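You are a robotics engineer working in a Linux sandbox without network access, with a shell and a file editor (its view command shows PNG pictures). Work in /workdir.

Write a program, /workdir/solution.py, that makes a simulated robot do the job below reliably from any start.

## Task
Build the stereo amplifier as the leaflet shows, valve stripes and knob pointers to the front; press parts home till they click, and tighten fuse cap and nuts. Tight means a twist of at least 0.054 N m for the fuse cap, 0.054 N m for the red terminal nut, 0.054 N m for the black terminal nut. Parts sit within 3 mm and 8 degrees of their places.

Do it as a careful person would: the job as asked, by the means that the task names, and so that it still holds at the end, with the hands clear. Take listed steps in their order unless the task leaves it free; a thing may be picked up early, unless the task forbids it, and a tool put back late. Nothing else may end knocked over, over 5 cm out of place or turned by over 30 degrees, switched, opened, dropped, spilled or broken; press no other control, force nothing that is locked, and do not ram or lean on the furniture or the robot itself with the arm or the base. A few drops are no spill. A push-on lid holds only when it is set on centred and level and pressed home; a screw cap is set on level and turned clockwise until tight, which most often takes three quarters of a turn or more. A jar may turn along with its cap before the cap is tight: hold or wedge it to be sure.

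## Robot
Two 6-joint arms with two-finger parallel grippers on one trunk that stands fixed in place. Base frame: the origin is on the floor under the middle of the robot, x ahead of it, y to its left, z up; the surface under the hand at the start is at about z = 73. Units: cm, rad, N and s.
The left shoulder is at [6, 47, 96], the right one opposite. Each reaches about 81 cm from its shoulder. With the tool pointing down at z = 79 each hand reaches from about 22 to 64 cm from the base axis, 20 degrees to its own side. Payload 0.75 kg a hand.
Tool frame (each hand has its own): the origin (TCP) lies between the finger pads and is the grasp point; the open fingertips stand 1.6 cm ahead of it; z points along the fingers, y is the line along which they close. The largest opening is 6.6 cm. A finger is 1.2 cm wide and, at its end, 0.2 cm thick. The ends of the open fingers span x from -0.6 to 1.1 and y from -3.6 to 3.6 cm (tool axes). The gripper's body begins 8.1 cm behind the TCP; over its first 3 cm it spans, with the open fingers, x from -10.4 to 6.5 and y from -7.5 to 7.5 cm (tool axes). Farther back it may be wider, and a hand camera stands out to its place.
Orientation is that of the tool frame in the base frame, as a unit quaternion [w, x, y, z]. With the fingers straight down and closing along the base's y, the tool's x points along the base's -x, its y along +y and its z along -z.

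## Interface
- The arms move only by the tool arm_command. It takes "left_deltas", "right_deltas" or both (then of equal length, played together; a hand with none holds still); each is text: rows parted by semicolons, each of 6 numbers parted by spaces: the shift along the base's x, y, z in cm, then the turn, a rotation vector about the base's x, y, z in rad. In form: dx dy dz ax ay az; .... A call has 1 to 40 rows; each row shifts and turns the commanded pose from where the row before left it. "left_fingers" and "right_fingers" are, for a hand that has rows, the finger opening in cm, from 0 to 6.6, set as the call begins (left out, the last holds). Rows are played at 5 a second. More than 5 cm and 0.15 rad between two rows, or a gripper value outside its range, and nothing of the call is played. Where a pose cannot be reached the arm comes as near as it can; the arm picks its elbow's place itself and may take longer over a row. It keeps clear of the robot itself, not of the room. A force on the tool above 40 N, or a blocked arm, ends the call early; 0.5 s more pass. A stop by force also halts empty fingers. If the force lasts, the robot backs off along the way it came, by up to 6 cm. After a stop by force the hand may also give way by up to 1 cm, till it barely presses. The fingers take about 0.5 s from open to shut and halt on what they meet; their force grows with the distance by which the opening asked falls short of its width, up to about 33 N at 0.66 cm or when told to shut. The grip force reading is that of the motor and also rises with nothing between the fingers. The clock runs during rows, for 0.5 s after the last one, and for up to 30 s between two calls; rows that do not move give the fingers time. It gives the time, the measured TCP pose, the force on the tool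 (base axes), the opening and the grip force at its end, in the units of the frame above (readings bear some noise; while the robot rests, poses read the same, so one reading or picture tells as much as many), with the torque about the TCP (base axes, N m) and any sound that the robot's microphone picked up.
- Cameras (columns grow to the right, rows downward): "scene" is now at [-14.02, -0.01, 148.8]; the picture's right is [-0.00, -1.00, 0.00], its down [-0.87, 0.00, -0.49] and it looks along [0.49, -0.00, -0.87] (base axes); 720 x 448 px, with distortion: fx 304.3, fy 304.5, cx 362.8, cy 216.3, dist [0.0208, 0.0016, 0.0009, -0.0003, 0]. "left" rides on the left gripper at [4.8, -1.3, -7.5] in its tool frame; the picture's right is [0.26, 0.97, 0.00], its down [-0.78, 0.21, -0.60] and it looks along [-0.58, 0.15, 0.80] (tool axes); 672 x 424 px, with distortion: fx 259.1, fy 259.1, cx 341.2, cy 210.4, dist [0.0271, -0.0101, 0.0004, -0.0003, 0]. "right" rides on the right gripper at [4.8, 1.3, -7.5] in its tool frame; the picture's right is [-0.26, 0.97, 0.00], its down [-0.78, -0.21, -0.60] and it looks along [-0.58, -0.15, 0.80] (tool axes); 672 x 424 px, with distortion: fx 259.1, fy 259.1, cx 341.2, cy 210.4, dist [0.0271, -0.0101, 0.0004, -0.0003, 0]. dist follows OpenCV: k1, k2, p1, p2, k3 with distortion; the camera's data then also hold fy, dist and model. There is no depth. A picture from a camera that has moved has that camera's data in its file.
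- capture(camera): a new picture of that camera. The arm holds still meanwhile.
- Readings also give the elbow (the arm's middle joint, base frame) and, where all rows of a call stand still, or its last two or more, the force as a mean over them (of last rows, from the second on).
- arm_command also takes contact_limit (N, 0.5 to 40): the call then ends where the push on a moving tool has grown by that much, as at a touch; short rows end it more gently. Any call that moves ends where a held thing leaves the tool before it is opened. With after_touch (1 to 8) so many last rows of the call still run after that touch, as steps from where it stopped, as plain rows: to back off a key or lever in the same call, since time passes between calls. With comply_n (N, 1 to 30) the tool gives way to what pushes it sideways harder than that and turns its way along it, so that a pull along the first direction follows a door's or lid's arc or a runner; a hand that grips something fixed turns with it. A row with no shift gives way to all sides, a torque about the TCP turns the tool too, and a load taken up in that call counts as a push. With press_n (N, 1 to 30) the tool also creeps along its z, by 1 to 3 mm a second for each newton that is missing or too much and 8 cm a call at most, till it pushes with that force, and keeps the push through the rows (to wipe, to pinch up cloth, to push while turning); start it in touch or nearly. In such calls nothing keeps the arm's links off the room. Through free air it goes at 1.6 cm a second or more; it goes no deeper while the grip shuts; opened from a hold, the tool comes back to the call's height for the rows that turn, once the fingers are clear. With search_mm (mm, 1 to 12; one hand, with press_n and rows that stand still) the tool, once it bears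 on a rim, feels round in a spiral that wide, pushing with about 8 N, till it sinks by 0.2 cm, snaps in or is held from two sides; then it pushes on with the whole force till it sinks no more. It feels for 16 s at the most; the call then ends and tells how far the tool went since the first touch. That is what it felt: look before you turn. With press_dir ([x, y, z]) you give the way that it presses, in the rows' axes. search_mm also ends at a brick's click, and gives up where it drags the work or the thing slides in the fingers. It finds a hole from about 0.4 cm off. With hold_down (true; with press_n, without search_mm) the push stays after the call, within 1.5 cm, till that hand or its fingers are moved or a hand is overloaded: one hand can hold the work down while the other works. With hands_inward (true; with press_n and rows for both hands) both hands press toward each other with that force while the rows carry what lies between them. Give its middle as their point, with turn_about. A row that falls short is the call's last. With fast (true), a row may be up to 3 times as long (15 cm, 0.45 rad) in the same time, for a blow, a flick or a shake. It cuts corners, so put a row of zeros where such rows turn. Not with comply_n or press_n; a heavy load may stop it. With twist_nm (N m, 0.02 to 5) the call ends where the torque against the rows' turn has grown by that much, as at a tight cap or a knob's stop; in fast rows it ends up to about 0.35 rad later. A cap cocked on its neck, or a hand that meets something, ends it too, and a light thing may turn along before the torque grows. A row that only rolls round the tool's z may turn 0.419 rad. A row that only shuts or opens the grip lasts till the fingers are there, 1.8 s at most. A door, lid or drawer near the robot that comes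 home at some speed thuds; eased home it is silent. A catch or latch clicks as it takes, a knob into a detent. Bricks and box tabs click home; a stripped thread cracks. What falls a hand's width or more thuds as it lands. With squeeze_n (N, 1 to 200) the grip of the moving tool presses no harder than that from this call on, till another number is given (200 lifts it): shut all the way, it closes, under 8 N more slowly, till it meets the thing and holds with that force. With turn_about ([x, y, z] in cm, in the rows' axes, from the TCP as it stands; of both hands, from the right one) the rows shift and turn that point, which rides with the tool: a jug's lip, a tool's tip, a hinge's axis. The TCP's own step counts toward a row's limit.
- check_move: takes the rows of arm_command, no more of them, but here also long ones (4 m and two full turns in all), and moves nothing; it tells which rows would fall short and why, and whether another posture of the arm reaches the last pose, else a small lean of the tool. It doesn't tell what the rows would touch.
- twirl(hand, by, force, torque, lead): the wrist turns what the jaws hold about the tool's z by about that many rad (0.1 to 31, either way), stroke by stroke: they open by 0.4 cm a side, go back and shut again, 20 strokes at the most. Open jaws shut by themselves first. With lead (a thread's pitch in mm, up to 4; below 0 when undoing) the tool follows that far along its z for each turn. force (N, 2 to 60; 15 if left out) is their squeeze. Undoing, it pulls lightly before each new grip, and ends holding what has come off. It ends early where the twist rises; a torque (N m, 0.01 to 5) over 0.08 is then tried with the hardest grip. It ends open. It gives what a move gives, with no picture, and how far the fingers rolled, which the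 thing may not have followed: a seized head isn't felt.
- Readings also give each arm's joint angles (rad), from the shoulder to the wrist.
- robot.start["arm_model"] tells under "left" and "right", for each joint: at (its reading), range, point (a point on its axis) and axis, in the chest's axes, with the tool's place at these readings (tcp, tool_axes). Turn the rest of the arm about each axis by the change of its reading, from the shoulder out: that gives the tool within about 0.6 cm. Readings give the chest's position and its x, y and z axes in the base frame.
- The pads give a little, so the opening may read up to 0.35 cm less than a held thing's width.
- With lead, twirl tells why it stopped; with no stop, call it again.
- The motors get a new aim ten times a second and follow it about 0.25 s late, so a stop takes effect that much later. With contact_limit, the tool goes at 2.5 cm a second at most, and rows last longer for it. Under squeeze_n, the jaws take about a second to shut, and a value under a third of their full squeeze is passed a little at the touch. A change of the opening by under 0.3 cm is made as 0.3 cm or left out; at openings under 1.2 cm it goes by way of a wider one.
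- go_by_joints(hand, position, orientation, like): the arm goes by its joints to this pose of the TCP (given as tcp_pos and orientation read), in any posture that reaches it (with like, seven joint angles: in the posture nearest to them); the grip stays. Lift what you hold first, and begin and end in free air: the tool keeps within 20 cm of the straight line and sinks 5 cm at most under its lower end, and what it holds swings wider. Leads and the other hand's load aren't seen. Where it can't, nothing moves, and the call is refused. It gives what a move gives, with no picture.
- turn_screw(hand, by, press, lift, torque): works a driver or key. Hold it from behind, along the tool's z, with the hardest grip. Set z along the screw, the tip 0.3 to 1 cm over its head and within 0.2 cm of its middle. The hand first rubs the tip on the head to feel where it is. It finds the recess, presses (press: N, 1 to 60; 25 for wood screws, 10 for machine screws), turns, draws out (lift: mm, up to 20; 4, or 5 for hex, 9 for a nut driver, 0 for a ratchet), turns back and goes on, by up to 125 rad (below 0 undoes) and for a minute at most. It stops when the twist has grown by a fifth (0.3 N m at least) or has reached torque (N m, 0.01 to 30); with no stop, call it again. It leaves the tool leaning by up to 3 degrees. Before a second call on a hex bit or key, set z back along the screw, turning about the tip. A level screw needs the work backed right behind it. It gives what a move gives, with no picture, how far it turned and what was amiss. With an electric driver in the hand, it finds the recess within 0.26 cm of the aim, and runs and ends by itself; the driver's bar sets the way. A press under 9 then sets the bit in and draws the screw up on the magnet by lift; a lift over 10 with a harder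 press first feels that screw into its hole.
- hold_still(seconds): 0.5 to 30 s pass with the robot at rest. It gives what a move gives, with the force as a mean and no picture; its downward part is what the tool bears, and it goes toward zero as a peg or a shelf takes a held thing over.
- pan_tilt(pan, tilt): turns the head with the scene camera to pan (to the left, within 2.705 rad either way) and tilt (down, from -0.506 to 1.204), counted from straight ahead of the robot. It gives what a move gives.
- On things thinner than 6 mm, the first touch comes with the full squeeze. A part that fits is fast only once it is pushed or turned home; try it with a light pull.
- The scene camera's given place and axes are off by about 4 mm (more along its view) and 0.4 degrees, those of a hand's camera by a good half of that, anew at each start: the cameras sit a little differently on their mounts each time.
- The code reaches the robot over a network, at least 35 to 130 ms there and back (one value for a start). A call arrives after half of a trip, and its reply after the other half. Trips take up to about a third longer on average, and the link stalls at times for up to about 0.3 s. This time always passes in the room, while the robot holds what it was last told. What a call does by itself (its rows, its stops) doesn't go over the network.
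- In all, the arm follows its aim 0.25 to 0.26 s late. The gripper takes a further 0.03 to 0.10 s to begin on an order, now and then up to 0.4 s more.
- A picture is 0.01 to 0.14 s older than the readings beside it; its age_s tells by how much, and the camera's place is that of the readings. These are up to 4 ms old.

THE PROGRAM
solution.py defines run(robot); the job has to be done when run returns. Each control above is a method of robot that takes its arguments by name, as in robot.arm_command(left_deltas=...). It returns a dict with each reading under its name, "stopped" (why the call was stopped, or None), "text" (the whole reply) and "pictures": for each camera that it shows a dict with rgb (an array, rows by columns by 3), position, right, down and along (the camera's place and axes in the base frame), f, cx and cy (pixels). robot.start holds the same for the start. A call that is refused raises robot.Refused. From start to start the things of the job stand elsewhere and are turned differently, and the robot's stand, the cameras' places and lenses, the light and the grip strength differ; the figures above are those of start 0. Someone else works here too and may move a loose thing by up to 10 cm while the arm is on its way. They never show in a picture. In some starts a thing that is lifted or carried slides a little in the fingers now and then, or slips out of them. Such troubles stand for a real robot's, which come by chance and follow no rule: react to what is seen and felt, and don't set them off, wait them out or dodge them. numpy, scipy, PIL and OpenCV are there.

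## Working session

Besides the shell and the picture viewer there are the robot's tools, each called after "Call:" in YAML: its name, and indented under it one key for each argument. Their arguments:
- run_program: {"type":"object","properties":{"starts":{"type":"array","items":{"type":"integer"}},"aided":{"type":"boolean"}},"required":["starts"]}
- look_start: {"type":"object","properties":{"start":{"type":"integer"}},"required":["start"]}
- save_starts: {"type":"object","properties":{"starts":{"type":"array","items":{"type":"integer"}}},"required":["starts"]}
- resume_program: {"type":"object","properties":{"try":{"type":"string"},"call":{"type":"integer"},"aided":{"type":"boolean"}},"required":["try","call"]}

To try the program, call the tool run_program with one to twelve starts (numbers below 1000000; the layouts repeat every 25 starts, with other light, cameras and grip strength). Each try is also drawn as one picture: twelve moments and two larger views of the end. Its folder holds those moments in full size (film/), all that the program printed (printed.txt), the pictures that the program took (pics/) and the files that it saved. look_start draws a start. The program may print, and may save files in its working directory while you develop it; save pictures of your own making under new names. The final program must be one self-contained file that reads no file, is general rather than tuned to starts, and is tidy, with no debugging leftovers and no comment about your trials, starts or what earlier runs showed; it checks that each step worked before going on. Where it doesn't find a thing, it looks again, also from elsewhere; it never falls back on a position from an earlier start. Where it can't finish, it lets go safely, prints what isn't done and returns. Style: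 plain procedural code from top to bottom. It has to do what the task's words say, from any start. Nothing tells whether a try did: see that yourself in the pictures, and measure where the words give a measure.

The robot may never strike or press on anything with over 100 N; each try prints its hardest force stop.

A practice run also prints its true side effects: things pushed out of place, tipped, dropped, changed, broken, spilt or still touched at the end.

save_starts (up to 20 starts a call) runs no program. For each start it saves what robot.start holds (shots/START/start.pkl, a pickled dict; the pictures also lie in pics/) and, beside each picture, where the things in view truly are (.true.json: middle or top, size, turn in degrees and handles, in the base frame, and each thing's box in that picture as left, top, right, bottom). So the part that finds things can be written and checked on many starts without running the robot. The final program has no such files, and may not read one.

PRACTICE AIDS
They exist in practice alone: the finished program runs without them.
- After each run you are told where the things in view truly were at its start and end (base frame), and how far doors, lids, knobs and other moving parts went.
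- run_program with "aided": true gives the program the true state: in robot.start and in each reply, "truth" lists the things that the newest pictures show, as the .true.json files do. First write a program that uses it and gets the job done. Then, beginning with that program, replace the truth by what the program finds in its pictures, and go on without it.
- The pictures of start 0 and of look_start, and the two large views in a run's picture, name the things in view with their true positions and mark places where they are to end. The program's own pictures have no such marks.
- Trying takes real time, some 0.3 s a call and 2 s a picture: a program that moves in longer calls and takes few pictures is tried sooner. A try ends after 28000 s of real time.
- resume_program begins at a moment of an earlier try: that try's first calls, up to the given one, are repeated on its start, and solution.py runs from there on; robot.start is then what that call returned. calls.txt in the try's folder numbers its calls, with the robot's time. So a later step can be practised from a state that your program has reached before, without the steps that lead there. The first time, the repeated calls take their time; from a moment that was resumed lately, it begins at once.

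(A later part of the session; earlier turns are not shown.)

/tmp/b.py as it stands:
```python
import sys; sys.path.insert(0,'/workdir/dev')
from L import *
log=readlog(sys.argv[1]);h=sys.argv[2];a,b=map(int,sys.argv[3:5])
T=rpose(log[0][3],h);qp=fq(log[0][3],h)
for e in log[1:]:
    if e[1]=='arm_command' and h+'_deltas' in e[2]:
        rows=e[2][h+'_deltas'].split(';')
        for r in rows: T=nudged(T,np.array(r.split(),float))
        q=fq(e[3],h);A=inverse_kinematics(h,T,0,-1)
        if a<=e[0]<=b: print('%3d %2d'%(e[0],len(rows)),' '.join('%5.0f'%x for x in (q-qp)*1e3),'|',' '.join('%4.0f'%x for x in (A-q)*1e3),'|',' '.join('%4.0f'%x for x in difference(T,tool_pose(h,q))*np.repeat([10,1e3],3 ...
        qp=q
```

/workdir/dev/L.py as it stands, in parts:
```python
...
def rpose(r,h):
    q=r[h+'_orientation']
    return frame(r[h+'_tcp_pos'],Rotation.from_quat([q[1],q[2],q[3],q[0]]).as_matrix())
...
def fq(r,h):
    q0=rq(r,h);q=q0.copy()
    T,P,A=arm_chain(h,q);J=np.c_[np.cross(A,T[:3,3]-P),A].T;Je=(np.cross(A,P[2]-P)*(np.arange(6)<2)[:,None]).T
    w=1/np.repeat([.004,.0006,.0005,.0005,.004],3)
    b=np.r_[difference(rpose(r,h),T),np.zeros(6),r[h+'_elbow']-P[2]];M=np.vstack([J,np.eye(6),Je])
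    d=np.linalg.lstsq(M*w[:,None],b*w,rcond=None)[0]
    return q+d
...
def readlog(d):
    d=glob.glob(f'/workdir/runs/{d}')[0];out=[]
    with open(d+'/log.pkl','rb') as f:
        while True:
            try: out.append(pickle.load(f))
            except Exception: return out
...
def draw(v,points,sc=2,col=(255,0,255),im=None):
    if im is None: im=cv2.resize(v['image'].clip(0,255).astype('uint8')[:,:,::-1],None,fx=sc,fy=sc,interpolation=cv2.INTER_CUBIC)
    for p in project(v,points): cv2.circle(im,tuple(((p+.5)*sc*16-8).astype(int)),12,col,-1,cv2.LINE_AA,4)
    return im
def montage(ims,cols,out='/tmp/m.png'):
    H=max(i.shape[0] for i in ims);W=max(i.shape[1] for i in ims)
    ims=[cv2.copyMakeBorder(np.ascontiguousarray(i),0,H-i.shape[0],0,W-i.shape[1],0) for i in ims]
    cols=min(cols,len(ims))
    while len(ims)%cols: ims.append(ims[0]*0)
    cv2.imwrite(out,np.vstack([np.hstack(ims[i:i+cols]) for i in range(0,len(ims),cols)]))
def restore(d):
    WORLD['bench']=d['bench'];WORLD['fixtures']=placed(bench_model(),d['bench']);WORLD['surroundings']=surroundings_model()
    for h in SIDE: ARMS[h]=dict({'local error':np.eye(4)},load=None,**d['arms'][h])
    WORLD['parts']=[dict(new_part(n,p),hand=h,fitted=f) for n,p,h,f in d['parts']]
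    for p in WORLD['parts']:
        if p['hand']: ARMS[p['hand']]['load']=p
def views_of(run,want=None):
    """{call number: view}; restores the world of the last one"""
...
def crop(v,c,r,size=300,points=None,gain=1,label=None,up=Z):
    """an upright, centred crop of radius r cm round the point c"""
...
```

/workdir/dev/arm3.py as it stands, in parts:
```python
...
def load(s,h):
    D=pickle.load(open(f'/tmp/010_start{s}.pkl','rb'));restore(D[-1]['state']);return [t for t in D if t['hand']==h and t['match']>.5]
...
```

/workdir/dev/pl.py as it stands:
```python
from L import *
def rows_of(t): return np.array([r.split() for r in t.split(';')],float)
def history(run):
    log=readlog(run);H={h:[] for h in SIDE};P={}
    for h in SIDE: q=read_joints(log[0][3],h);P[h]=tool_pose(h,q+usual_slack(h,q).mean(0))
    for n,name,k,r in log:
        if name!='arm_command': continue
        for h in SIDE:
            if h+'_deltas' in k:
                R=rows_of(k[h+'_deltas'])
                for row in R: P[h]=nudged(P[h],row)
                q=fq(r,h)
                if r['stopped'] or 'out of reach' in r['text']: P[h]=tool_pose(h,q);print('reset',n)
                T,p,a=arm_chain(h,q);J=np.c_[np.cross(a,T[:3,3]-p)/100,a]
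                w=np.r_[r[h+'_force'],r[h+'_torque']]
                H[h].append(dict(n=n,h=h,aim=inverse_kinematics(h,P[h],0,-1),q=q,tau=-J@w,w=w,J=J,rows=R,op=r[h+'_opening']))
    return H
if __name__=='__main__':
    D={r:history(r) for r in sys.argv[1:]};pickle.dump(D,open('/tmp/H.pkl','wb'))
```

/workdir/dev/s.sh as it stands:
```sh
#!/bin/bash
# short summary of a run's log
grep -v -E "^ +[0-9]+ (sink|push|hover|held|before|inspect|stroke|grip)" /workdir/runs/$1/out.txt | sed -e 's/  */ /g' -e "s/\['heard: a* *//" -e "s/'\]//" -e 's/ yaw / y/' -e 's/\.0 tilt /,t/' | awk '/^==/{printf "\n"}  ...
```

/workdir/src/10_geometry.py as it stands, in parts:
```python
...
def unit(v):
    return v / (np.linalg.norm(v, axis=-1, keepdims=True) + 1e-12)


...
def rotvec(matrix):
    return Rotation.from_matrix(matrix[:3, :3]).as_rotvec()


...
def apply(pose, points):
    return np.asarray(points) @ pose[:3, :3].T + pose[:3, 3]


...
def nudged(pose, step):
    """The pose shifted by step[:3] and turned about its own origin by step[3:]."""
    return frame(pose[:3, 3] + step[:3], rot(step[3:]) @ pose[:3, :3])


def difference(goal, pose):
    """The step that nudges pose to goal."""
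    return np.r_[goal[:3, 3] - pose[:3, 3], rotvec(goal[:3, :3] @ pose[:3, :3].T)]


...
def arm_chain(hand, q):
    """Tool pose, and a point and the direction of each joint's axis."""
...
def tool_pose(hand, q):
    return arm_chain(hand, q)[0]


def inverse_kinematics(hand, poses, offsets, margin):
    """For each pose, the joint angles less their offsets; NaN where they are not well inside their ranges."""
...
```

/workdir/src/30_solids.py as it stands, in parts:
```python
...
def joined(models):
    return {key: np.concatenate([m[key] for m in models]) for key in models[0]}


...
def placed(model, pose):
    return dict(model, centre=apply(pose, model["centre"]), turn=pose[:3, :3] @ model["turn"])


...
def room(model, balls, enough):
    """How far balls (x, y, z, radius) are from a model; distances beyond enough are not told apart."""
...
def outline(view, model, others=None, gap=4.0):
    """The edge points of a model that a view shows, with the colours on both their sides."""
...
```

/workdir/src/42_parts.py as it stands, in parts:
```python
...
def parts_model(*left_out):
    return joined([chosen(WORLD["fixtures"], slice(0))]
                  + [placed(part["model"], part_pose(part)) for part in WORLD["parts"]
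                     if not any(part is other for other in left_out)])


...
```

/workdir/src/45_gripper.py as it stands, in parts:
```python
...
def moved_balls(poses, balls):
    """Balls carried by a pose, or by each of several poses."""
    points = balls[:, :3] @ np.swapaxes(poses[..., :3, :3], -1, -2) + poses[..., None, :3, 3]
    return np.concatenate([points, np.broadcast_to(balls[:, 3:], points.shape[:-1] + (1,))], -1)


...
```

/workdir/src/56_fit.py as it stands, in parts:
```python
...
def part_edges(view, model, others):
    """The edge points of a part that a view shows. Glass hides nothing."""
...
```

```bash
cd /workdir/dev && cat > /tmp/a.py <<'E'
import sys;sys.path.insert(0,'/workdir/dev')
from pl import *
log=readlog('015_start5');h='left';C=[];P=np.eye(4)
print(log[0][3]['text'][:900]);print(log[5][3]['text'][:1200])
for n,name,k,r in log[1:]:
    if h+'_deltas' in k:
        for row in rows_of(k[h+'_deltas']): P=nudged(P,row)
        C.append([P,fq(r,h)])
    elif name=='hold_still': C[-1][1]=fq(r,h)
P=np.array([c[0] for c in C]);Q=np.array([c[1] for c in C]);T0=rpose(log[0][3],h)
def aims(R0,f):
    T=P.copy();T[:,:3,3]+=T0[:3,3];T[:,:3,:3]=f(Rotation.from_matrix(P[:,:3,:3]@R0)).as_matrix();return inverse_kinematics(h,T,0,-1)
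dQ=np.diff(Q,axis=0);idx=[[np.nonzero(dQ[:,j]*s>.0015)[0]+1 for s in (1,-1)] for j in range(6)]
def score(A): L=A-Q;return [np.concatenate([L[i,j]-np.median(L[i,j]) for i in idx[j]]).__abs__().mean()*1e3 for j in range(6)]
F={'none':lambda r:r,'rotvec':lambda r:Rotation.from_rotvec(r.as_rotvec().round(2)),'quat':lambda r:Rotation.from_quat(r.as_quat().round(2)),'euler':lambda r:Rotation.from_euler('xyz',r.as_euler('xyz').round(2)),
 'matrix':lambda r:Rotation.from_matrix(r.as_matrix().round(2))}
for n,f in F.items():
    b=min((np.mean(score(aims(rot(np.array(d)*1e-3)@DOWN,f))),d) for d in itertools.product(range(-10,11,2),repeat=3))
    print(n,np.round(score(aims(DOWN,f)),2),np.round(score(aims(T0[:3,:3],f)),2),b)
print(rotvec(T0[:3,:3]@DOWN.T))
E
python3 /tmp/a.py
```

```text
t: 0.0
left_tcp_pos: [28.29, 6.47, 105.92]
left_orientation: [-0.004, 0.0, 1.0, 0.007]
left_force: [0.8, 0.7, -0.7]
left_torque: [0.02, -0.03, -0.02]
left_opening: 6.59
left_grasp_force: 0.2
left_joint angles: [1.068, 0.391, 0.0, 1.033, 0.002, 1.735, 1.066]
left_elbow: [14.21, 32.21, 121.48]
right_tcp_pos: [37.73, -31.85, 107.93]
right_orientation: [-0.004, 0.001, 1.0, -0.003]
right_force: [0.4, -0.3, -0.3]
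right_torque: [-0.01, 0.02, -0.03]
right_opening: 6.59
right_grasp_force: 0.0
right_joint angles: [0.445, -0.016, 0.0, 1.527, -0.002, 1.642, 0.447]
right_elbow: [10.9, -44.61, 126.07]
chest position: [-0.0, -0.0, 95.99]
chest axes: [[1.0, 0.0, 0.0], [0.0, 1.0, 0.0], [0.0, 0.0, 1.0]]
head pan, tilt: [-0.105, 0.85]
t: 8.8
left_tcp_pos: [45.34, 3.72, 105.63]
left_orientation: [0.107, 0.682, -0.675, 0.26]
left_force: [2.6, -2.5, 5.1]
left_mean force: [2.88, -2.62, 4.25]
left_torque: [0.16, 0.13, -0.03]
left_opening: 6.59
left_grasp_force: 0.1
left_joint angles: [0.759, 0.456, 0.0, 1.044, 0.243, 1.124, 2.29]
left_elbow: [19.49, 34.21, 120.32]
right_tcp_pos: [26.13, -38.23, 104.91]
right_orientation: [-0.004, 0.0, 1.0, 0.0]
right_force: [5.7, 2.6, 3.5]
right_mean force: [5.54, 2.93, 3.46]
right_torque: [-0.15, 0.12, -0.01]
right_opening: 6.59
right_grasp_force: 0.0
right_joint angles: [0.407, -0.456, 0.0, 2.049, 0.005, 1.557, 0.407]
right_elbow: [-1.21, -50.1, 125.6]
chest position: [-0.0, -0.0, 95.99]
chest axes: [[1.0, 0.0, 0.0], [0.0, 1.0, 0.0], [0.0, 0.0, 1.0]]
head pan, tilt: [-0.105, 0.85]
none [1.33 5.01 4.61 2.24 2.82 1.84] [1.33 5.   4.57 2.27 2.81 1.95] (np.float64(2.944568537747431), (10, -10, 10))
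rotvec [1.58 4.81 4.85 3.99 3.75 3.25] [1.63 5.12 4.65 3.81 3.54 2.64] (np.float64(3.3394783368366987), (6, 10, 8))
quat [ 2.68  6.59 10.47  5.54  9.01  7.42] [1.41 6.75 7.65 5.4  7.54 7.72] (np.float64(4.98732337291749), (6, -10, 0))
euler [1.33 5.91 4.91 3.82 4.69 4.23] [1.45 5.77 4.8  3.3  5.13 2.73] (np.float64(3.5872770912409977), (8, 4, 10))
matrix [1.28 5.17 4.67 2.75 4.   1.83] [1.18 4.89 5.65 3.19 4.36 2.81] (np.float64(3.084759951125502), (4, -4, 0))
[0.014 0.008 0.   ]
```

```bash
cd /workdir/dev && sed -i '/^print(log/d; /^for n,f in F/,$d' /tmp/a.py && cp /tmp/a.py /tmp/b.py && cat >> /tmp/b.py <<'E'
f=lambda a,s='%5.1f':' '.join(s%x for x in a)
for i in list(range(56,76))+list(range(81,101)):
    a,b=tool_pose(h,Q[i-1]),tool_pose(h,Q[i]);r=Rotation.from_matrix(b[:3,:3])
    print(i,f(rotvec(P[i][:3,:3]@P[i-1][:3,:3].T)*1e3,'%4.1f'),'|',f(difference(b,a)[3:]*1e3),'|',f((Q[i]-Q[i-1])*1e3))
E
python3 /tmp/b.py
```

```text
56 -1.4 -1.4  0.5 |  -5.2  -6.6   2.3 |   0.1  -0.1  -0.2  -0.9  -8.4   0.4
57 -1.3 -1.4  0.5 |   0.0   0.0   0.0 |   0.0   0.0   0.0   0.0   0.0   0.0
58 -1.3 -1.4  0.5 |   0.0   0.0   0.0 |   0.0   0.0   0.0   0.0   0.0   0.0
59 -1.3 -1.4  0.5 |  -1.5  -1.6   0.8 |  -0.0   2.3  -4.0  -0.3  -0.7   0.7
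60 -1.4 -1.4  0.5 |   0.0   0.0   0.0 |   0.0   0.0   0.0   0.0   0.0   0.0
61 -1.3 -1.4  0.5 |  -3.0  -6.2   1.4 |  -0.1   0.2  -1.5  -2.1  -5.4   0.0
62  2.1  2.2 -0.7 |   1.7  -0.9  -0.6 |   1.0   1.4  -2.4  -2.2   1.5   0.8
63  2.1  2.2 -0.7 |  -1.9  -1.4   0.9 |   0.0  -0.0   0.1   0.2  -2.5   0.4
64  2.1  2.2 -0.7 |   3.9   3.7  -1.6 |   0.2   0.1   0.2  -0.3   5.2  -0.1
65  2.1  2.2 -0.7 |   0.0   0.0   0.0 |   0.0   0.0   0.0   0.0   0.0   0.0
66  2.1  2.2 -0.7 |   2.0   2.6   0.4 |   0.1  -0.1   0.4  -0.3   2.8   1.3
67  2.1  2.2 -0.7 |   0.2   0.0  -0.0 |  -0.1   0.2  -0.4  -0.1   0.4   0.0
68  2.1  2.2 -0.7 |   0.3  -0.2  -3.1 |   0.2  -0.2  -0.1   0.9   0.9  -3.0
69  2.1  2.2 -0.7 |   2.7   6.4  -0.5 |   0.2  -0.0   0.6   1.9   5.8   1.3
70  1.4  1.4 -0.5 |   0.0   0.0   0.0 |   0.0   0.0   0.0   0.0   0.0   0.0
71  1.4  1.4 -0.5 |   4.0   3.5  -1.3 |  -0.1   0.2   4.0   0.0   1.4  -1.3
72  1.4  1.4 -0.5 |  -0.0   0.4   1.0 |   0.1   0.0  -0.0  -0.2   0.0   1.3
73  1.3  1.4 -0.5 |   2.6   2.4  -2.1 |  -0.4  -0.1  -0.2   0.4   4.4  -1.7
74  1.4  1.4 -0.5 |   3.8   3.9  -0.8 |   0.2  -0.1  -0.2  -0.4   5.8   0.8
75  1.4  1.4 -0.5 |   0.0   0.0   0.0 |   0.0   0.0   0.0   0.0   0.0   0.0
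81  0.0 -0.0  2.0 |  -1.5   1.5   1.7 |  -3.6   0.1   0.1   2.9   0.4  -2.0
82 -0.0  0.0  2.0 |  -0.6   0.9   1.9 |  -1.3  -0.1   0.3   0.8  -0.2   0.7
83  0.0  0.0  2.0 |   4.6  -3.7   4.1 |  -0.3  -0.1  -3.1  -7.9   2.7   5.1
84  0.0  0.0  2.0 |   1.2  -1.5   1.6 |  -1.3   0.2  -0.4  -2.0  -0.2   0.3
85 -0.0 -0.0  2.0 |  -2.5   2.6   3.7 |  -4.5  -0.0   0.6   4.0  -0.1  -1.0
86  0.0 -0.0  2.0 |   1.8  -2.7  -0.9 |  -1.7  -0.2  -0.2  -2.1   0.3  -2.9
87  0.0 -0.0 -1.9 |   0.3   0.3  -0.1 |  -0.0   0.1  -0.4  -0.0   0.7   0.0
88 -0.0  0.0 -1.9 |  -0.2  -0.2   0.1 |   0.0  -0.1   0.6   0.0  -0.8  -0.0
89  0.0  0.0 -1.9 |   0.0   0.0   0.0 |   0.0   0.0   0.0   0.0   0.0   0.0
90  0.0 -0.0 -1.9 |  -1.5   1.8  -0.3 |   1.8   0.2   0.5   1.8  -0.7   1.5
91  0.0  0.0 -1.9 |  -4.8  -2.5  -3.0 |  -0.0   0.4  -1.1   3.5  -3.5  -4.4
92 -0.0 -0.0 -1.9 |   2.4  -3.0  -2.4 |   4.0  -0.1  -0.2  -4.4  -0.6   1.6
93 -0.0 -0.0 -1.9 |   0.0   0.0  -0.0 |  -0.0   0.1  -0.1   0.0   0.1   0.0
94 -0.0 -0.0 -1.9 |  -1.1   1.6  -2.7 |   2.0  -0.1   1.0   2.2  -0.4  -0.8
95 -0.0  0.0 -2.0 |   0.3   1.9  -2.2 |   2.8   1.4  -2.5   0.5   2.4   1.3
96 -0.0 -0.0 -2.0 |   2.6   2.3  -0.2 |   0.5  -2.9   4.8  -0.5   1.4   0.7
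97  0.0  0.0 -2.0 |   2.1   1.6  -4.0 |   3.0   1.2  -1.3  -0.3   2.9  -0.3
98 -0.0  0.0 -2.0 |  -0.4   0.3  -1.5 |   1.2  -0.1  -0.4   0.6   0.5  -0.2
99  0.0  0.0 -2.0 |  -2.4   0.8  -2.6 |   0.4   0.1  -0.6   3.3  -0.1  -2.5
100 -0.0 -0.0 -2.0 |   0.3  -4.4  -2.3 |   4.5  -0.4   0.6  -3.9  -3.6   1.5
```

```bash
cd /workdir/dev && cp /tmp/a.py /tmp/b.py && cat >> /tmp/b.py <<'E'
G=Rotation.create_group('O');res=[]
def two(r,i,j,s):
    M=(r.as_matrix()/s).round()*s;a=unit(M[:,:,i]);b=unit(M[:,:,j]-a*np.sum(a*M[:,:,j],1)[:,None]);k=3-i-j;O=M.copy();O[:,:,i]=a;O[:,:,j]=b;O[:,:,k]=np.cross(O[:,:,(k+1)%3],O[:,:,(k+2)%3]);return Rotation.from_matrix(O)
rd=lambda x,s:(x/s).round()*s
F={}
for s in (.004,.005,.01,1/127,1/128,1/255,1/256,np.radians(.5)):
    F['quat',s]=lambda r,s=s:Rotation.from_quat(rd(r.as_quat(),s))
    for i,j in itertools.permutations(range(3),2): F['two',s,i,j]=lambda r,s=s,i=i,j=j:two(r,i,j,s)
    for k,B in enumerate(G):
        F['rv',s,k]=lambda r,s=s,B=B:Rotation.from_rotvec(rd((r*B).as_rotvec(),s))*B.inv()
        for e in ('xyz','zyx','zyz'): F['e',s,k,e]=lambda r,s=s,B=B,e=e:Rotation.from_euler(e,rd((r*B).as_euler(e),s))*B.inv()
for n,f in F.items():
    for t,R0 in (('down',DOWN),('meas',T0[:3,:3])): s=score(aims(R0,f));res.append((np.mean(s[3:]),n,t,np.round(s,1)))
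for r in sorted(res,key=lambda a:a[0])[:6]: print(r)
print(np.round(score(aims(DOWN,lambda r:r)),1))
E
python3 /tmp/b.py 2>&1 | tail -8
```

```text
(np.float64(2.3150086976909754), ('e', 0.004, 7, 'xyz'), 'down', array([1.3, 5.3, 4.7, 2.4, 2.8, 1.7]))
(np.float64(2.31993429116875), ('rv', 0.005, 13), 'down', array([1.2, 5. , 4.6, 2.3, 3.3, 1.4]))
(np.float64(2.3243480717131053), ('rv', 0.00390625, 18), 'meas', array([1.2, 5.3, 5.5, 2.2, 3.1, 1.7]))
(np.float64(2.3321552497601608), ('e', 0.00392156862745098, 13, 'zyx'), 'meas', array([1.2, 5. , 4.9, 2.1, 3.2, 1.6]))
(np.float64(2.348992368645133), ('two', 0.00392156862745098, 2, 1), 'down', array([1.2, 4.9, 4.8, 2.2, 2.8, 2. ]))
(np.float64(2.3581858940162177), ('e', 0.00390625, 4, 'xyz'), 'meas', array([1.3, 5.2, 5.2, 2.3, 3.1, 1.6]))
[1.3 5.  4.6 2.2 2.8 1.8]
```

```bash
cd /workdir/dev && sed -i '/^for n,f in F.items/,$d' /tmp/b.py && cat >> /tmp/b.py <<'E'
for n,f in F.items():
    if n[0]=='quat' or (n[0]=='rv' and n[1]==.01) or (n[0]=='two' and n[1]==.01):
        res.append(min((np.mean(score(aims(rot(np.array(d)*1e-3)@DOWN,f))[3:]),n,d) for d in itertools.product(range(-3,19,3),range(-9,13,3),range(-6,7,3))))
for r in sorted(res,key=lambda a:a[0])[:4]: print(r)
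A=aims(DOWN,lambda r:r);f=lambda a,s='%5.1f':' '.join(s%x for x in a)
for j in (1,2,4):
    for i in idx[j]: print(j,' '.join('%d:%.0f'%(k,(A-Q)[k,j]*1e3) for k in i))
E
python3 /tmp/b.py 2>&1 | tail -10
```

```text
(np.float64(2.525191771039106), ('rv', 0.01, 22), (15, 12, -3))
(np.float64(2.611577720565597), ('quat', 0.00392156862745098), (6, 12, 3))
(np.float64(2.699150181946799), ('quat', 0.00390625), (0, 3, -3))
(np.float64(2.7779180022004124), ('quat', 0.004), (15, 0, 0))
1 1:-5 5:-13 26:3 27:3 28:-3 42:-8 43:-6 44:-2 47:1 48:-4 51:-3 53:-5 59:-8 102:-11
1 29:-41 30:-46 31:-39 96:-8
2 1:22 2:29 3:27 12:29 14:35 15:29 17:27 19:29 20:29 22:31 24:25 28:16 29:16 42:19 46:17 48:12 71:19 96:19 109:20
2 4:12 5:27 6:28 11:26 35:25 43:21 51:14 59:20 62:23 83:21 95:24 102:23 116:24
4 4:-27 5:-35 11:-31 14:-29 16:-29 19:-30 26:-28 28:-29 30:-32 34:-31 35:-35 41:-33 48:-26 51:-27 53:-26 64:-28 66:-24 69:-22 73:-20 74:-24 76:-28 83:-31 95:-29 97:-33 102:-30 104:-29 115:-32
4 1:-23 9:-28 12:-26 17:-24 24:-27 29:-24 31:-25 37:-32 38:-29 39:-26 42:-31 45:-26 46:-22 47:-19 54:-37 55:-36 56:-29 61:-33 63:-26 91:-27 100:-30 101:-28 103:-25 109:-28 117:-29
```

```bash
cd /workdir/dev && cat > /tmp/c.py <<'E'
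import sys;sys.path.insert(0,'/workdir/dev')
from L import *
D=pickle.load(open('/tmp/H.pkl','rb'))
for run,h in (('014_start5','left'),('014_start5','right'),('014_start12','left')):
    H=D[run][h];Q=np.array([e['q'] for e in H]);T=np.array([tool_pose(h,e['aim']) for e in H])
    pure=np.array([np.abs(e['rows'][:,3:]).max()==0 and np.abs(e['rows']).max()>0 and abs(e['w'][2])<5 for e in H])
    dQ=np.diff(Q,axis=0,prepend=Q[:1]);ok=pure[:,None]&np.roll(pure,1)[:,None]&(dQ*np.roll(dQ,1,0)>0)&(np.abs(dQ)>.0015)&(np.abs(np.roll(dQ,1,0))>.0015)
    def sc(T):
        A=inverse_kinematics(h,T,0,-1);e=np.abs(np.diff(A,axis=0,prepend=A[:1])-dQ)*1e3;return np.array([np.nanmean(e[ok[:,j],j]) for j in range(6)])
    print(run,h,ok.sum(0),sc(T).round(2))
    A=inverse_kinematics(h,T,0,-1);dA=np.diff(A,axis=0,prepend=A[:1])
    for j in (0,1,2,4):
        i=np.nonzero(ok[:,j])[0];M=np.c_[dA[i,j],dQ[i-1,j],np.sign(dQ[i,j])*1e-3];c=np.linalg.lstsq(M,dQ[i,j],rcond=None)[0];print('   j',j,c,np.abs(M@c-dQ[i,j]).mean()*1e3)
    for s in (.05,.1):
        r=[]
        for o in itertools.product(np.arange(6)*s/6,repeat=3):
            U=T.copy();U[:,:3,3]=((T[:,:3,3]+o)/s).round()*s;v=sc(U);r.append((v[[0,1,2,4]].mean(),np.round(o,3).tolist(),v.round(2).tolist()))
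        print('  ',s,min(r))
E
python3 /tmp/c.py
```

```text
014_start5 left [ 5 41 73 14 98 33] [1.59 2.63 3.4  1.91 2.35 1.57]
   j 0 [0.988 0.071 1.303] 0.2271304635833537
   j 1 [ 0.893 -0.018  3.263] 2.3735109651967328
   j 2 [0.542 0.088 2.972] 2.5581295421709083
   j 4 [ 0.937  0.069 -0.21 ] 2.2274186549547443
   0.05 (np.float64(2.438992198894446), [0.042, 0.017, 0.017], [1.11, 2.7, 3.6, 1.9, 2.35, 1.51])
   0.1 (np.float64(2.487211651949555), [0.05, 0.067, 0.067], [0.96, 2.81, 3.68, 2.16, 2.5, 1.86])
014_start5 right [ 2 30 50 21 53 25] [1.99 3.59 3.85 1.75 2.73 1.99]
   j 0 [-1.33   1.062  0.751] 1.0842021724855044e-15
   j 1 [ 0.812 -0.056  4.657] 3.1276339600762513
   j 2 [ 0.603 -0.009  4.255] 3.2508209529649723
   j 4 [0.934 0.001 0.568] 2.6083690656570213
   0.05 (np.float64(3.060899150240515), [0.025, 0.042, 0.033], [2.08, 3.55, 3.8, 1.55, 2.81, 1.84])
   0.1 (np.float64(3.185179864604246), [0.0, 0.067, 0.083], [1.76, 4.02, 4.17, 1.89, 2.79, 1.98])
014_start12 left [ 6 57 49 26 75 40] [1.4  2.23 3.55 2.09 2.24 1.66]
   j 0 [0.747 0.025 1.706] 0.2469091752080775
   j 1 [0.885 0.007 2.361] 2.4006501262142605
   j 2 [ 0.713 -0.008  4.338] 2.5726283066979185
   j 4 [ 0.98  -0.036  1.751] 1.9654911981652856
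   0.05 (np.float64(2.403588334589173), [0.008, 0.017, 0.042], [1.07, 2.52, 3.77, 2.19, 2.25, 1.68])
   0.1 (np.float64(2.431512783257362), [0.033, 0.033, 0.083], [1.19, 2.68, 3.57, 2.55, 2.29, 2.44])
```

```bash
cd /workdir/dev && cat > vf.py <<'E'
"""vf.py run size n[,n..]: the fits logged at these calls; 'f' after a number shows whole pictures"""
from L import *
run=sys.argv[1];size=int(sys.argv[2]);lg=readlog(run);ims=[]
F={e[0]:e[2] for e in lg if e[1]=='fit'};ns=[(int(a.rstrip('f')),a.endswith('f')) for a in sys.argv[3:]]
V=views_of(run,{v for n,_ in ns for v in (F[n]['views'] if n in F else [n])})
for n,full in ns:
    for k in (F[n]['views'] if n in F else [n]):
        v=V[k];restore(v['state']);P=[]
        if n in F:
            f=F[n];part=WORLD['parts'][f['index']];P=part_edges(v,placed(part['model'],f['pose']),joined([WORLD['fixtures'],parts_model(part)]))['point']
        B=outline(v,WORLD['fixtures'],parts_model())['point']
        if full or n not in F:
            im=draw(v,B,size/424,(0,255,0));im=draw(v,P,size/424,im=im) if len(P) else im;cv2.putText(im,str(k),(2,12),0,.4,(0,255,255));ims.append(im)
        else: ims.append(crop(v,apply(f['pose'],Z*part['top']*.3),part['top']*.55+1.5,size,[P,B],1.3))
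montage(ims,max(1,1600//max(i.shape[1] for i in ims)))
E
python3 vf.py 014_start5 400 670 674 691 701
```

```text
(no output)
```

View /tmp/m.png

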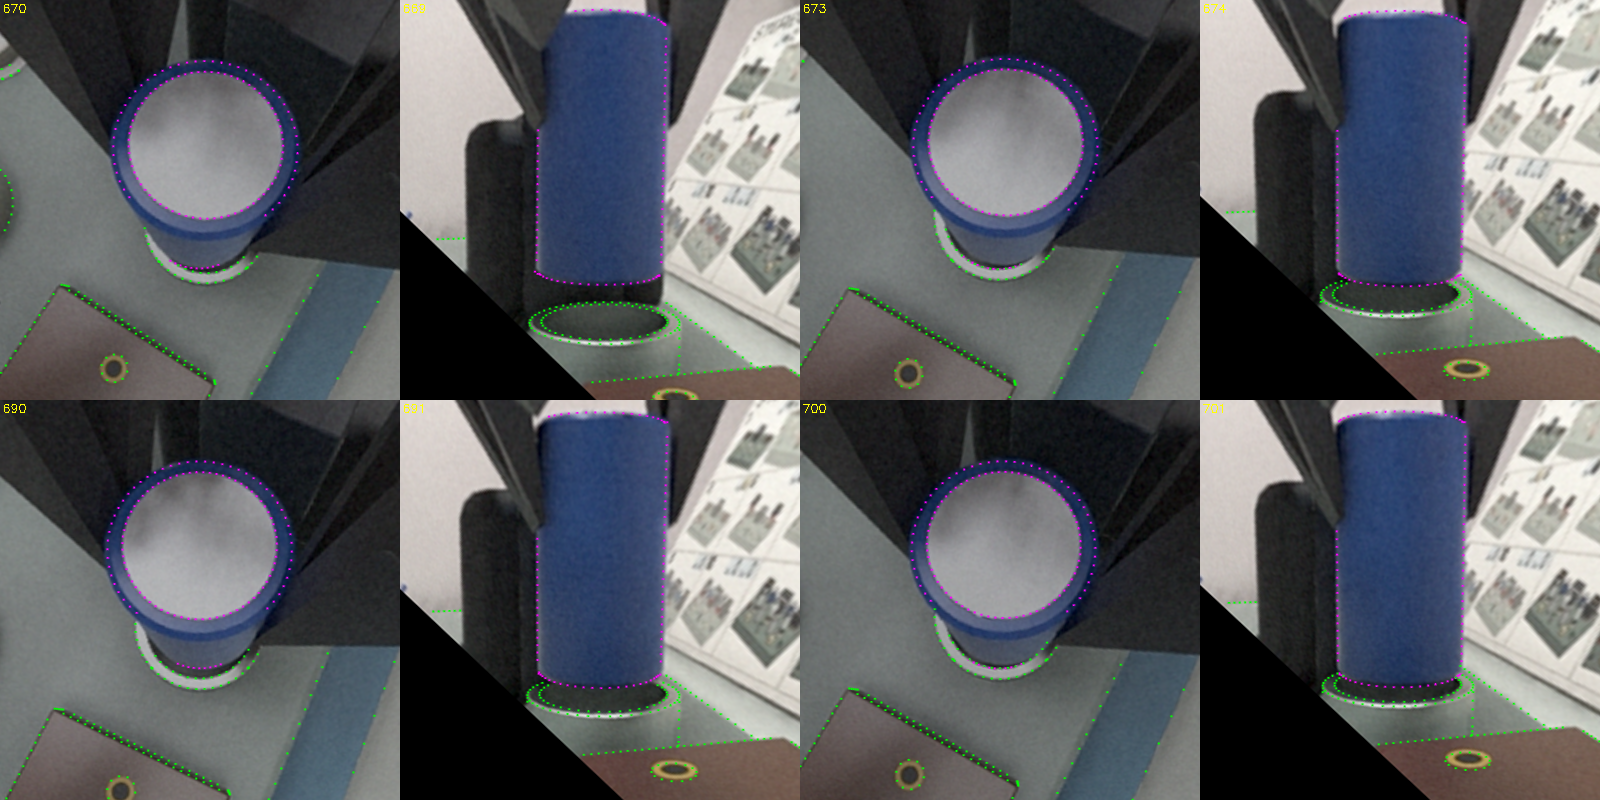

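```bash
cd /workdir && cat > dev/p.sh <<'E'
#!/bin/bash
# p.sh run from to : log lines of these calls
awk -v a=$2 -v b=$3 '{n=$1; gsub(/[\[\]]/,"",n); if (n+0>0) c=n+0; if (c>=a && c<=b) print}' /workdir/runs/$1/out.txt | sed -e 's/  */ /g' | cut -c1-${4:-100}
E
chmod +x dev/p.sh; dev/p.sh 014_start5 866 905;  dev/p.sh 014_start12 962 995; cd dev; python3 vf.py 014_start12 400 $(grep -E " held" ../runs/014_start12/out.txt | awk '$1>965 && $1<1005 {print $1}' | tail -4)
```

```text
 870 grip [-0.00 0.02 0.09] 1.94
 872 held [872] [0.78] d [0.6 0.6 1.1] [1 -1 -1] [0.67]
 876 held [876, 875] [0.67 0.59] d [0.3 0.3 -0.5] [0 -0 1] [0.64]
 880 held [879, 880] [0.63 0.56] d [0.2 0.2 -0.2] [0 -0 0] [0.61]
 886 hover [1.4 1.7 12.7] [0.0 -0.1 0.3] 0 F [-7 -12 -1]
 887 sink [0.6 0.4 10.4] [-0.3 0.1 0.2] 0 F [4 4 0]
 888 sink [0.4 0.5 10.4] [-0.3 0.1 0.2] 2 F [-4 -9 0]
 889 sink [0.7 0.9 10.5] [-0.2 0.1 0.0] 5 F [-4 -8 2]
 894 held [893, 894] [0.64 0.57] d [-0.2 -0.2 0.3] [-0 0 0] [0.63]
 900 hover [-0.2 -0.5 8.3] [0.4 -0.6 0.2] 0 F [7 10 -0]
 901 sink [0.4 0.3 6.9] [0.7 -0.7 0.2] -13 F [6 10 3]
 902 sink [0.5 0.9 6.4] [1.0 -0.9 0.2] -10 F [5 9 6]
 903 sink [0.8 1.1 6.2] [1.4 -1.0 0.1] -6 F [4 6 9]
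 963 grip [0.06 -0.01 0.01] 1.91
 965 held [965] [0.79] d [2.8 -0.3 1.4] [-1 -4 1] [0.71]
 969 held [969, 968] [0.70 0.54] d [-0.4 -0.2 -0.2] [-0 1 -0] [0.67]
 973 held [972, 973] [0.68 0.57] d [0.1 0.1 -0.0] [0 -0 -0] [0.66]
 975 hover [0.0 0.1 8.4] [-0.2 0.8 -0.1] 0 F [-9 -10 1]
 976 sink [0.4 1.2 7.2] [0.0 0.6 0.1] -8 F [6 7 4]
 977 sink [0.4 0.9 7.0] [-0.1 0.6 0.3] -13 F [8 8 3]
 978 sink [0.5 0.4 6.2] [-0.1 0.5 0.4] -8 F [7 9 7]
 983 held [982, 983] [0.68 0.59] d [0.1 0.0 -0.1] [0 0 0] [0.67]
 985 hover [0.1 0.1 8.5] [0.8 -0.7 0.0] 0 F [6 6 1]
 986 sink [0.7 0.0 6.2] [0.9 -1.0 0.1] -12 F [9 9 5]
 987 sink [0.9 0.1 5.8] [1.0 -1.2 -0.0] -10 F [5 5 4]
 988 sink [1.2 0.7 5.6] [1.4 -1.6 -0.0] -3 F [4 4 11]
 993 held [992, 993] [0.68 0.54] d [-0.1 -0.1 0.0] [-0 0 -0] [0.67]
```

View /tmp/m.png

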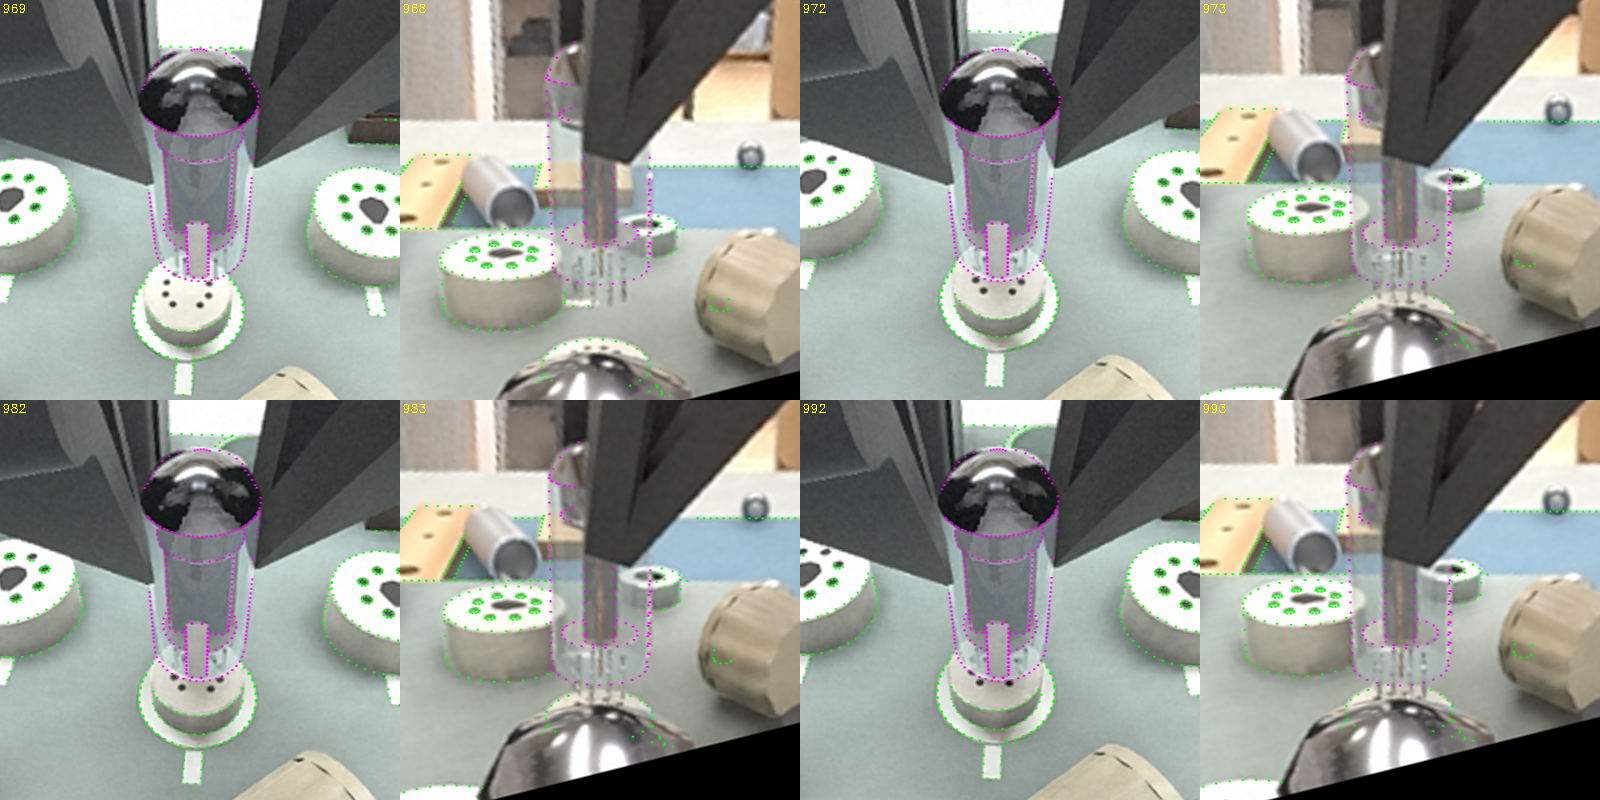

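```bash
cd /workdir && grep -v "out of reach" runs/014_start19/out.txt > /tmp/o && grep "out of reach" runs/014_start19/out.txt | sed 's/.*row [0-9]*: //; s/;.*//' | sort | uniq -c; mkdir -p runs/tmp; cp /tmp/o runs/tmp/out.txt; dev/s.sh tmp | sed 's/ t [0-9.]* cpu [0-9]*//; s/ z \[[^]]*\]//g'; rm -r runs/tmp; cat > /tmp/c.py <<'E'
import sys;sys.path.insert(0,'/workdir/dev')
from L import *
for n,name,k,r in readlog('014_start19'):
    if name=='arm_command' and 'out of reach' in r['text'] and n in (131,132,137,145,151,160,167,177,181,338,340,350,358,365,377,380,384,388):
        h='right' if 'right_deltas' in k else 'left';q=fq(r,h);T,P,A=arm_chain(h,q);B=moved_balls(T,SHUT_HAND+r[h+'_opening']*HAND_SPREAD)
        d=room(box(-12,0,70,83.1,60,122,SHINY),B,20);i=np.argmin(d);print(n,h,q.round(1),T[:3,3].round(1),P[3].round(1),'%.1f'%d[i],B[i].round(1),SHUT_HAND[i,:3].round(0))
E
python3 /tmp/c.py
```

```text
     81 the arm would meet the robot's body
parts 17;
== cartridge fuse 62; TRUE [7.3 -35.5 -3.6] y-90,t0; plan right -15 True 1.1; clicked False TRUE [-6.4 -0.1 1.6] y-29,t0;
== fuse cap 105; no truth; plan right 68 True 3.0; pick failed;
== pilot lamp jewel 118;
== red terminal nut 118; TRUE [2.0 -36.0 -4.4] y150,t0; plan right 15 False 5.7; TRUE [-15.5 4.7 -4.4] y5,t0; plan left 0 True 0.8; clicked False TRUE [-1.8 15.0 2.1] y66,t0; 226 screw left 0.00 12; screwed False; TRUE [-1.8 15.0 1.8] y-97,t0;
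== black terminal nut 324; TRUE [-18.4 -25.1 -4.4] y156,t0; plan right 15 False 5.1; PUT FAILED;
== pointer knob 404; TRUE [-10.7 25.5 -4.2] y-145,t0; plan left -35 True 2.3; [462] snap; clicked True TRUE [-6.0 -9.8 1.4] y-90,t0;
== pointer knob 466; TRUE [-10.7 33.5 -4.2] y-50,t0; plan left 0 True 0.9; [523] snap; clicked True TRUE [-5.9 9.8 1.4] y-90,t0;
== output transformer 527; TRUE [-4.5 -47.4 -3.1] y-53,t90; plan right -45 True 2.4; PUT FAILED; clicked False TRUE [7.0 -13.3 3.4] y-90,t0;
== output transformer 601; TRUE [-4.7 43.3 -2.6] y88,t90; plan left -35 True 2.7; [663] snap; clicked True TRUE [7.0 13.3 3.3] y90,t0;
== smoothing capacitor 667; TRUE [-12.8 -0.5 -3.7] y-64,t90; plan right 45 False 10.8; TRUE [-14.1 -23.5 -2.3] y124,t0; plan right -35 True 5.7; [728] snap; clicked True TRUE [7.0 -7.0 2.9] y94,t0;
== smoothing capacitor 732; TRUE [-13.5 12.3 -3.7] y-16,t90; plan left 90 False 9.2; TRUE [-9.0 25.4 -3.7] y90,t90; plan left -35 True 3.4; PUT FAILED; clicked False TRUE [7.1 7.0 3.0] y101,t0;
== small driver valve 843; TRUE [7.3 -23.0 -1.9] y-75,t0; plan right -35 True 1.9; PUT FAILED; clicked False TRUE [-13.6 2.9 -4.1] y-9,t90;
== small driver valve 909; TRUE [7.3 -29.5 -1.9] y-120,t0; plan right -15 True 0.9; PUT FAILED; clicked False TRUE [-2.6 -4.9 3.9] y-90,t1;
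== valve shield 973; TRUE [1.9 -31.7 -3.8] y-60,t90; plan right -68 True 4.2; [1084] snap; clicked True TRUE [-2.6 5.3 3.2] y-153,t0;
== valve shield 1088; TRUE [-5.9 -35.2 -3.8] y-7,t90; plan right 90 False 9.9; TRUE [-8.5 -31.9 -3.8] y-150,t90; plan right -45 True 1.7; clicked False TRUE [-2.8 -5.4 3.5] y-106,t6; clicked on top False; TRUE [-2.8 -5.4 3.5] y-106,t6;
== output valve 1244; TRUE [7.4 31.5 -0.3] y-55,t0; plan left -45 True 4.5; [1318] snap; clicked True TRUE [-0.0 -10.5 4.8] y-89,t0;
== rectifier valve 1322; TRUE [7.3 24.0 0.2] y-70,t0; plan left -25 True 1.6; [1377] snap; clicked True TRUE [-0.0 0.0 5.3] y-90,t0;
== output valve 1381; TRUE [7.3 39.0 -0.3] y-115,t0; plan left -15 True 0.7; pick failed; TRUE [7.3 39.0 -0.3] y-115,t0; plan left -15 True 0.7; [1431] snap; clicked True TRUE [-0.0 10.5 4.8] y-89,t0;
131 right [ 1.2  0.7  1.5 -0.6  0.6 -1.9] [32.7  2.9 79.1] [23.9 -1.7 96.5] -0.0 [18.7 -2.3 84.4  1.5] [-10.  -1. -12.]
132 right [ 1.2  0.7  1.5 -0.6  0.6 -1.9] [32.5  2.4 79.2] [23.7 -2.2 96.6] -0.0 [18.5 -2.7 84.5  1.5] [-10.  -1. -12.]
137 right [ 1.2  0.8  1.4 -0.6  0.6 -2. ] [33.1  2.4 76. ] [24.6 -1.5 93.7] -0.3 [19.2 -2.5 81.8  1.5] [-10.  -1. -12.]
145 right [ 1.2  0.8  1.4 -0.6  0.6 -2. ] [33.1  2.4 76. ] [24.6 -1.5 93.7] -0.3 [19.2 -2.5 81.8  1.5] [-10.  -1. -12.]
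151 right [ 1.2  0.8  1.4 -0.6  0.6 -2. ] [33.1  3.1 77.5] [24.5 -1.3 95. ] -0.3 [19.2 -2.  83.   1.5] [-10.  -1. -12.]
160 right [ 1.2  0.8  1.4 -0.6  0.6 -2. ] [33.1  3.1 77.5] [24.5 -1.3 95. ] -0.3 [19.2 -2.  83.   1.5] [-10.  -1. -12.]
167 right [ 1.2  0.7  1.4 -0.6  0.6 -1.9] [32.6  3.9 79.3] [23.9 -1.3 96.6] -0.0 [18.6 -1.4 84.5  1.5] [-10.  -1. -12.]
177 right [ 1.2  0.7  1.4 -0.6  0.6 -1.9] [32.6  3.9 79.3] [23.9 -1.3 96.5] -0.0 [18.6 -1.4 84.5  1.5] [-10.  -1. -12.]
181 right [ 1.2  0.8  1.5 -0.7  0.5 -1.8] [33.3  2.3 75.5] [24.6 -2.7 92.8] -0.2 [19.3 -2.8 80.7  1.5] [-10.  -1. -12.]
338 right [ 1.2  0.7  1.4 -0.5  0.6 -2. ] [32.2  3.  78.6] [24.2 -1.3 96.5] 0.1 [18.5 -2.1 84.6  1.5] [-10.  -1. -12.]
340 right [ 1.2  0.7  1.4 -0.5  0.6 -2. ] [32.2  3.  78.6] [24.2 -1.3 96.4] 0.1 [18.5 -2.1 84.6  1.5] [-10.  -1. -12.]
350 right [ 1.2  0.7  1.4 -0.5  0.6 -2. ] [32.2  3.  78.6] [24.2 -1.3 96.4] 0.1 [18.5 -2.1 84.6  1.5] [-10.  -1. -12.]
358 right [ 1.2  0.8  1.4 -0.5  0.6 -2. ] [32.9  2.7 77.4] [24.9 -1.3 95.3] -0.3 [19.2 -2.3 83.5  1.5] [-10.  -1. -12.]
365 right [ 1.2  0.8  1.4 -0.6  0.6 -2. ] [33.   3.  76.8] [24.8 -1.5 94.5] -0.3 [19.2 -2.  82.6  1.5] [-10.  -1. -12.]
377 right [ 1.2  0.8  1.4 -0.5  0.6 -2. ] [32.9  2.9 77.2] [24.9 -1.3 95. ] -0.3 [19.2 -2.2 83.2  1.5] [-10.  -1. -12.]
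380 right [ 1.2  0.8  1.4 -0.5  0.6 -2. ] [32.9  2.9 76.3] [25.  -1.4 94.2] -0.3 [19.2 -2.2 82.3  1.5] [-10.  -1. -12.]
384 right [ 1.2  0.8  1.4 -0.5  0.6 -2. ] [32.9  2.8 76.2] [25.  -1.5 94. ] -0.3 [19.2 -2.3 82.2  1.5] [-10.  -1. -12.]
388 right [ 1.2  0.8  1.4 -0.5  0.6 -2. ] [32.9  2.8 76.2] [24.9 -1.5 94. ] -0.3 [19.2 -2.3 82.2  1.5] [-10.  -1. -12.]
```

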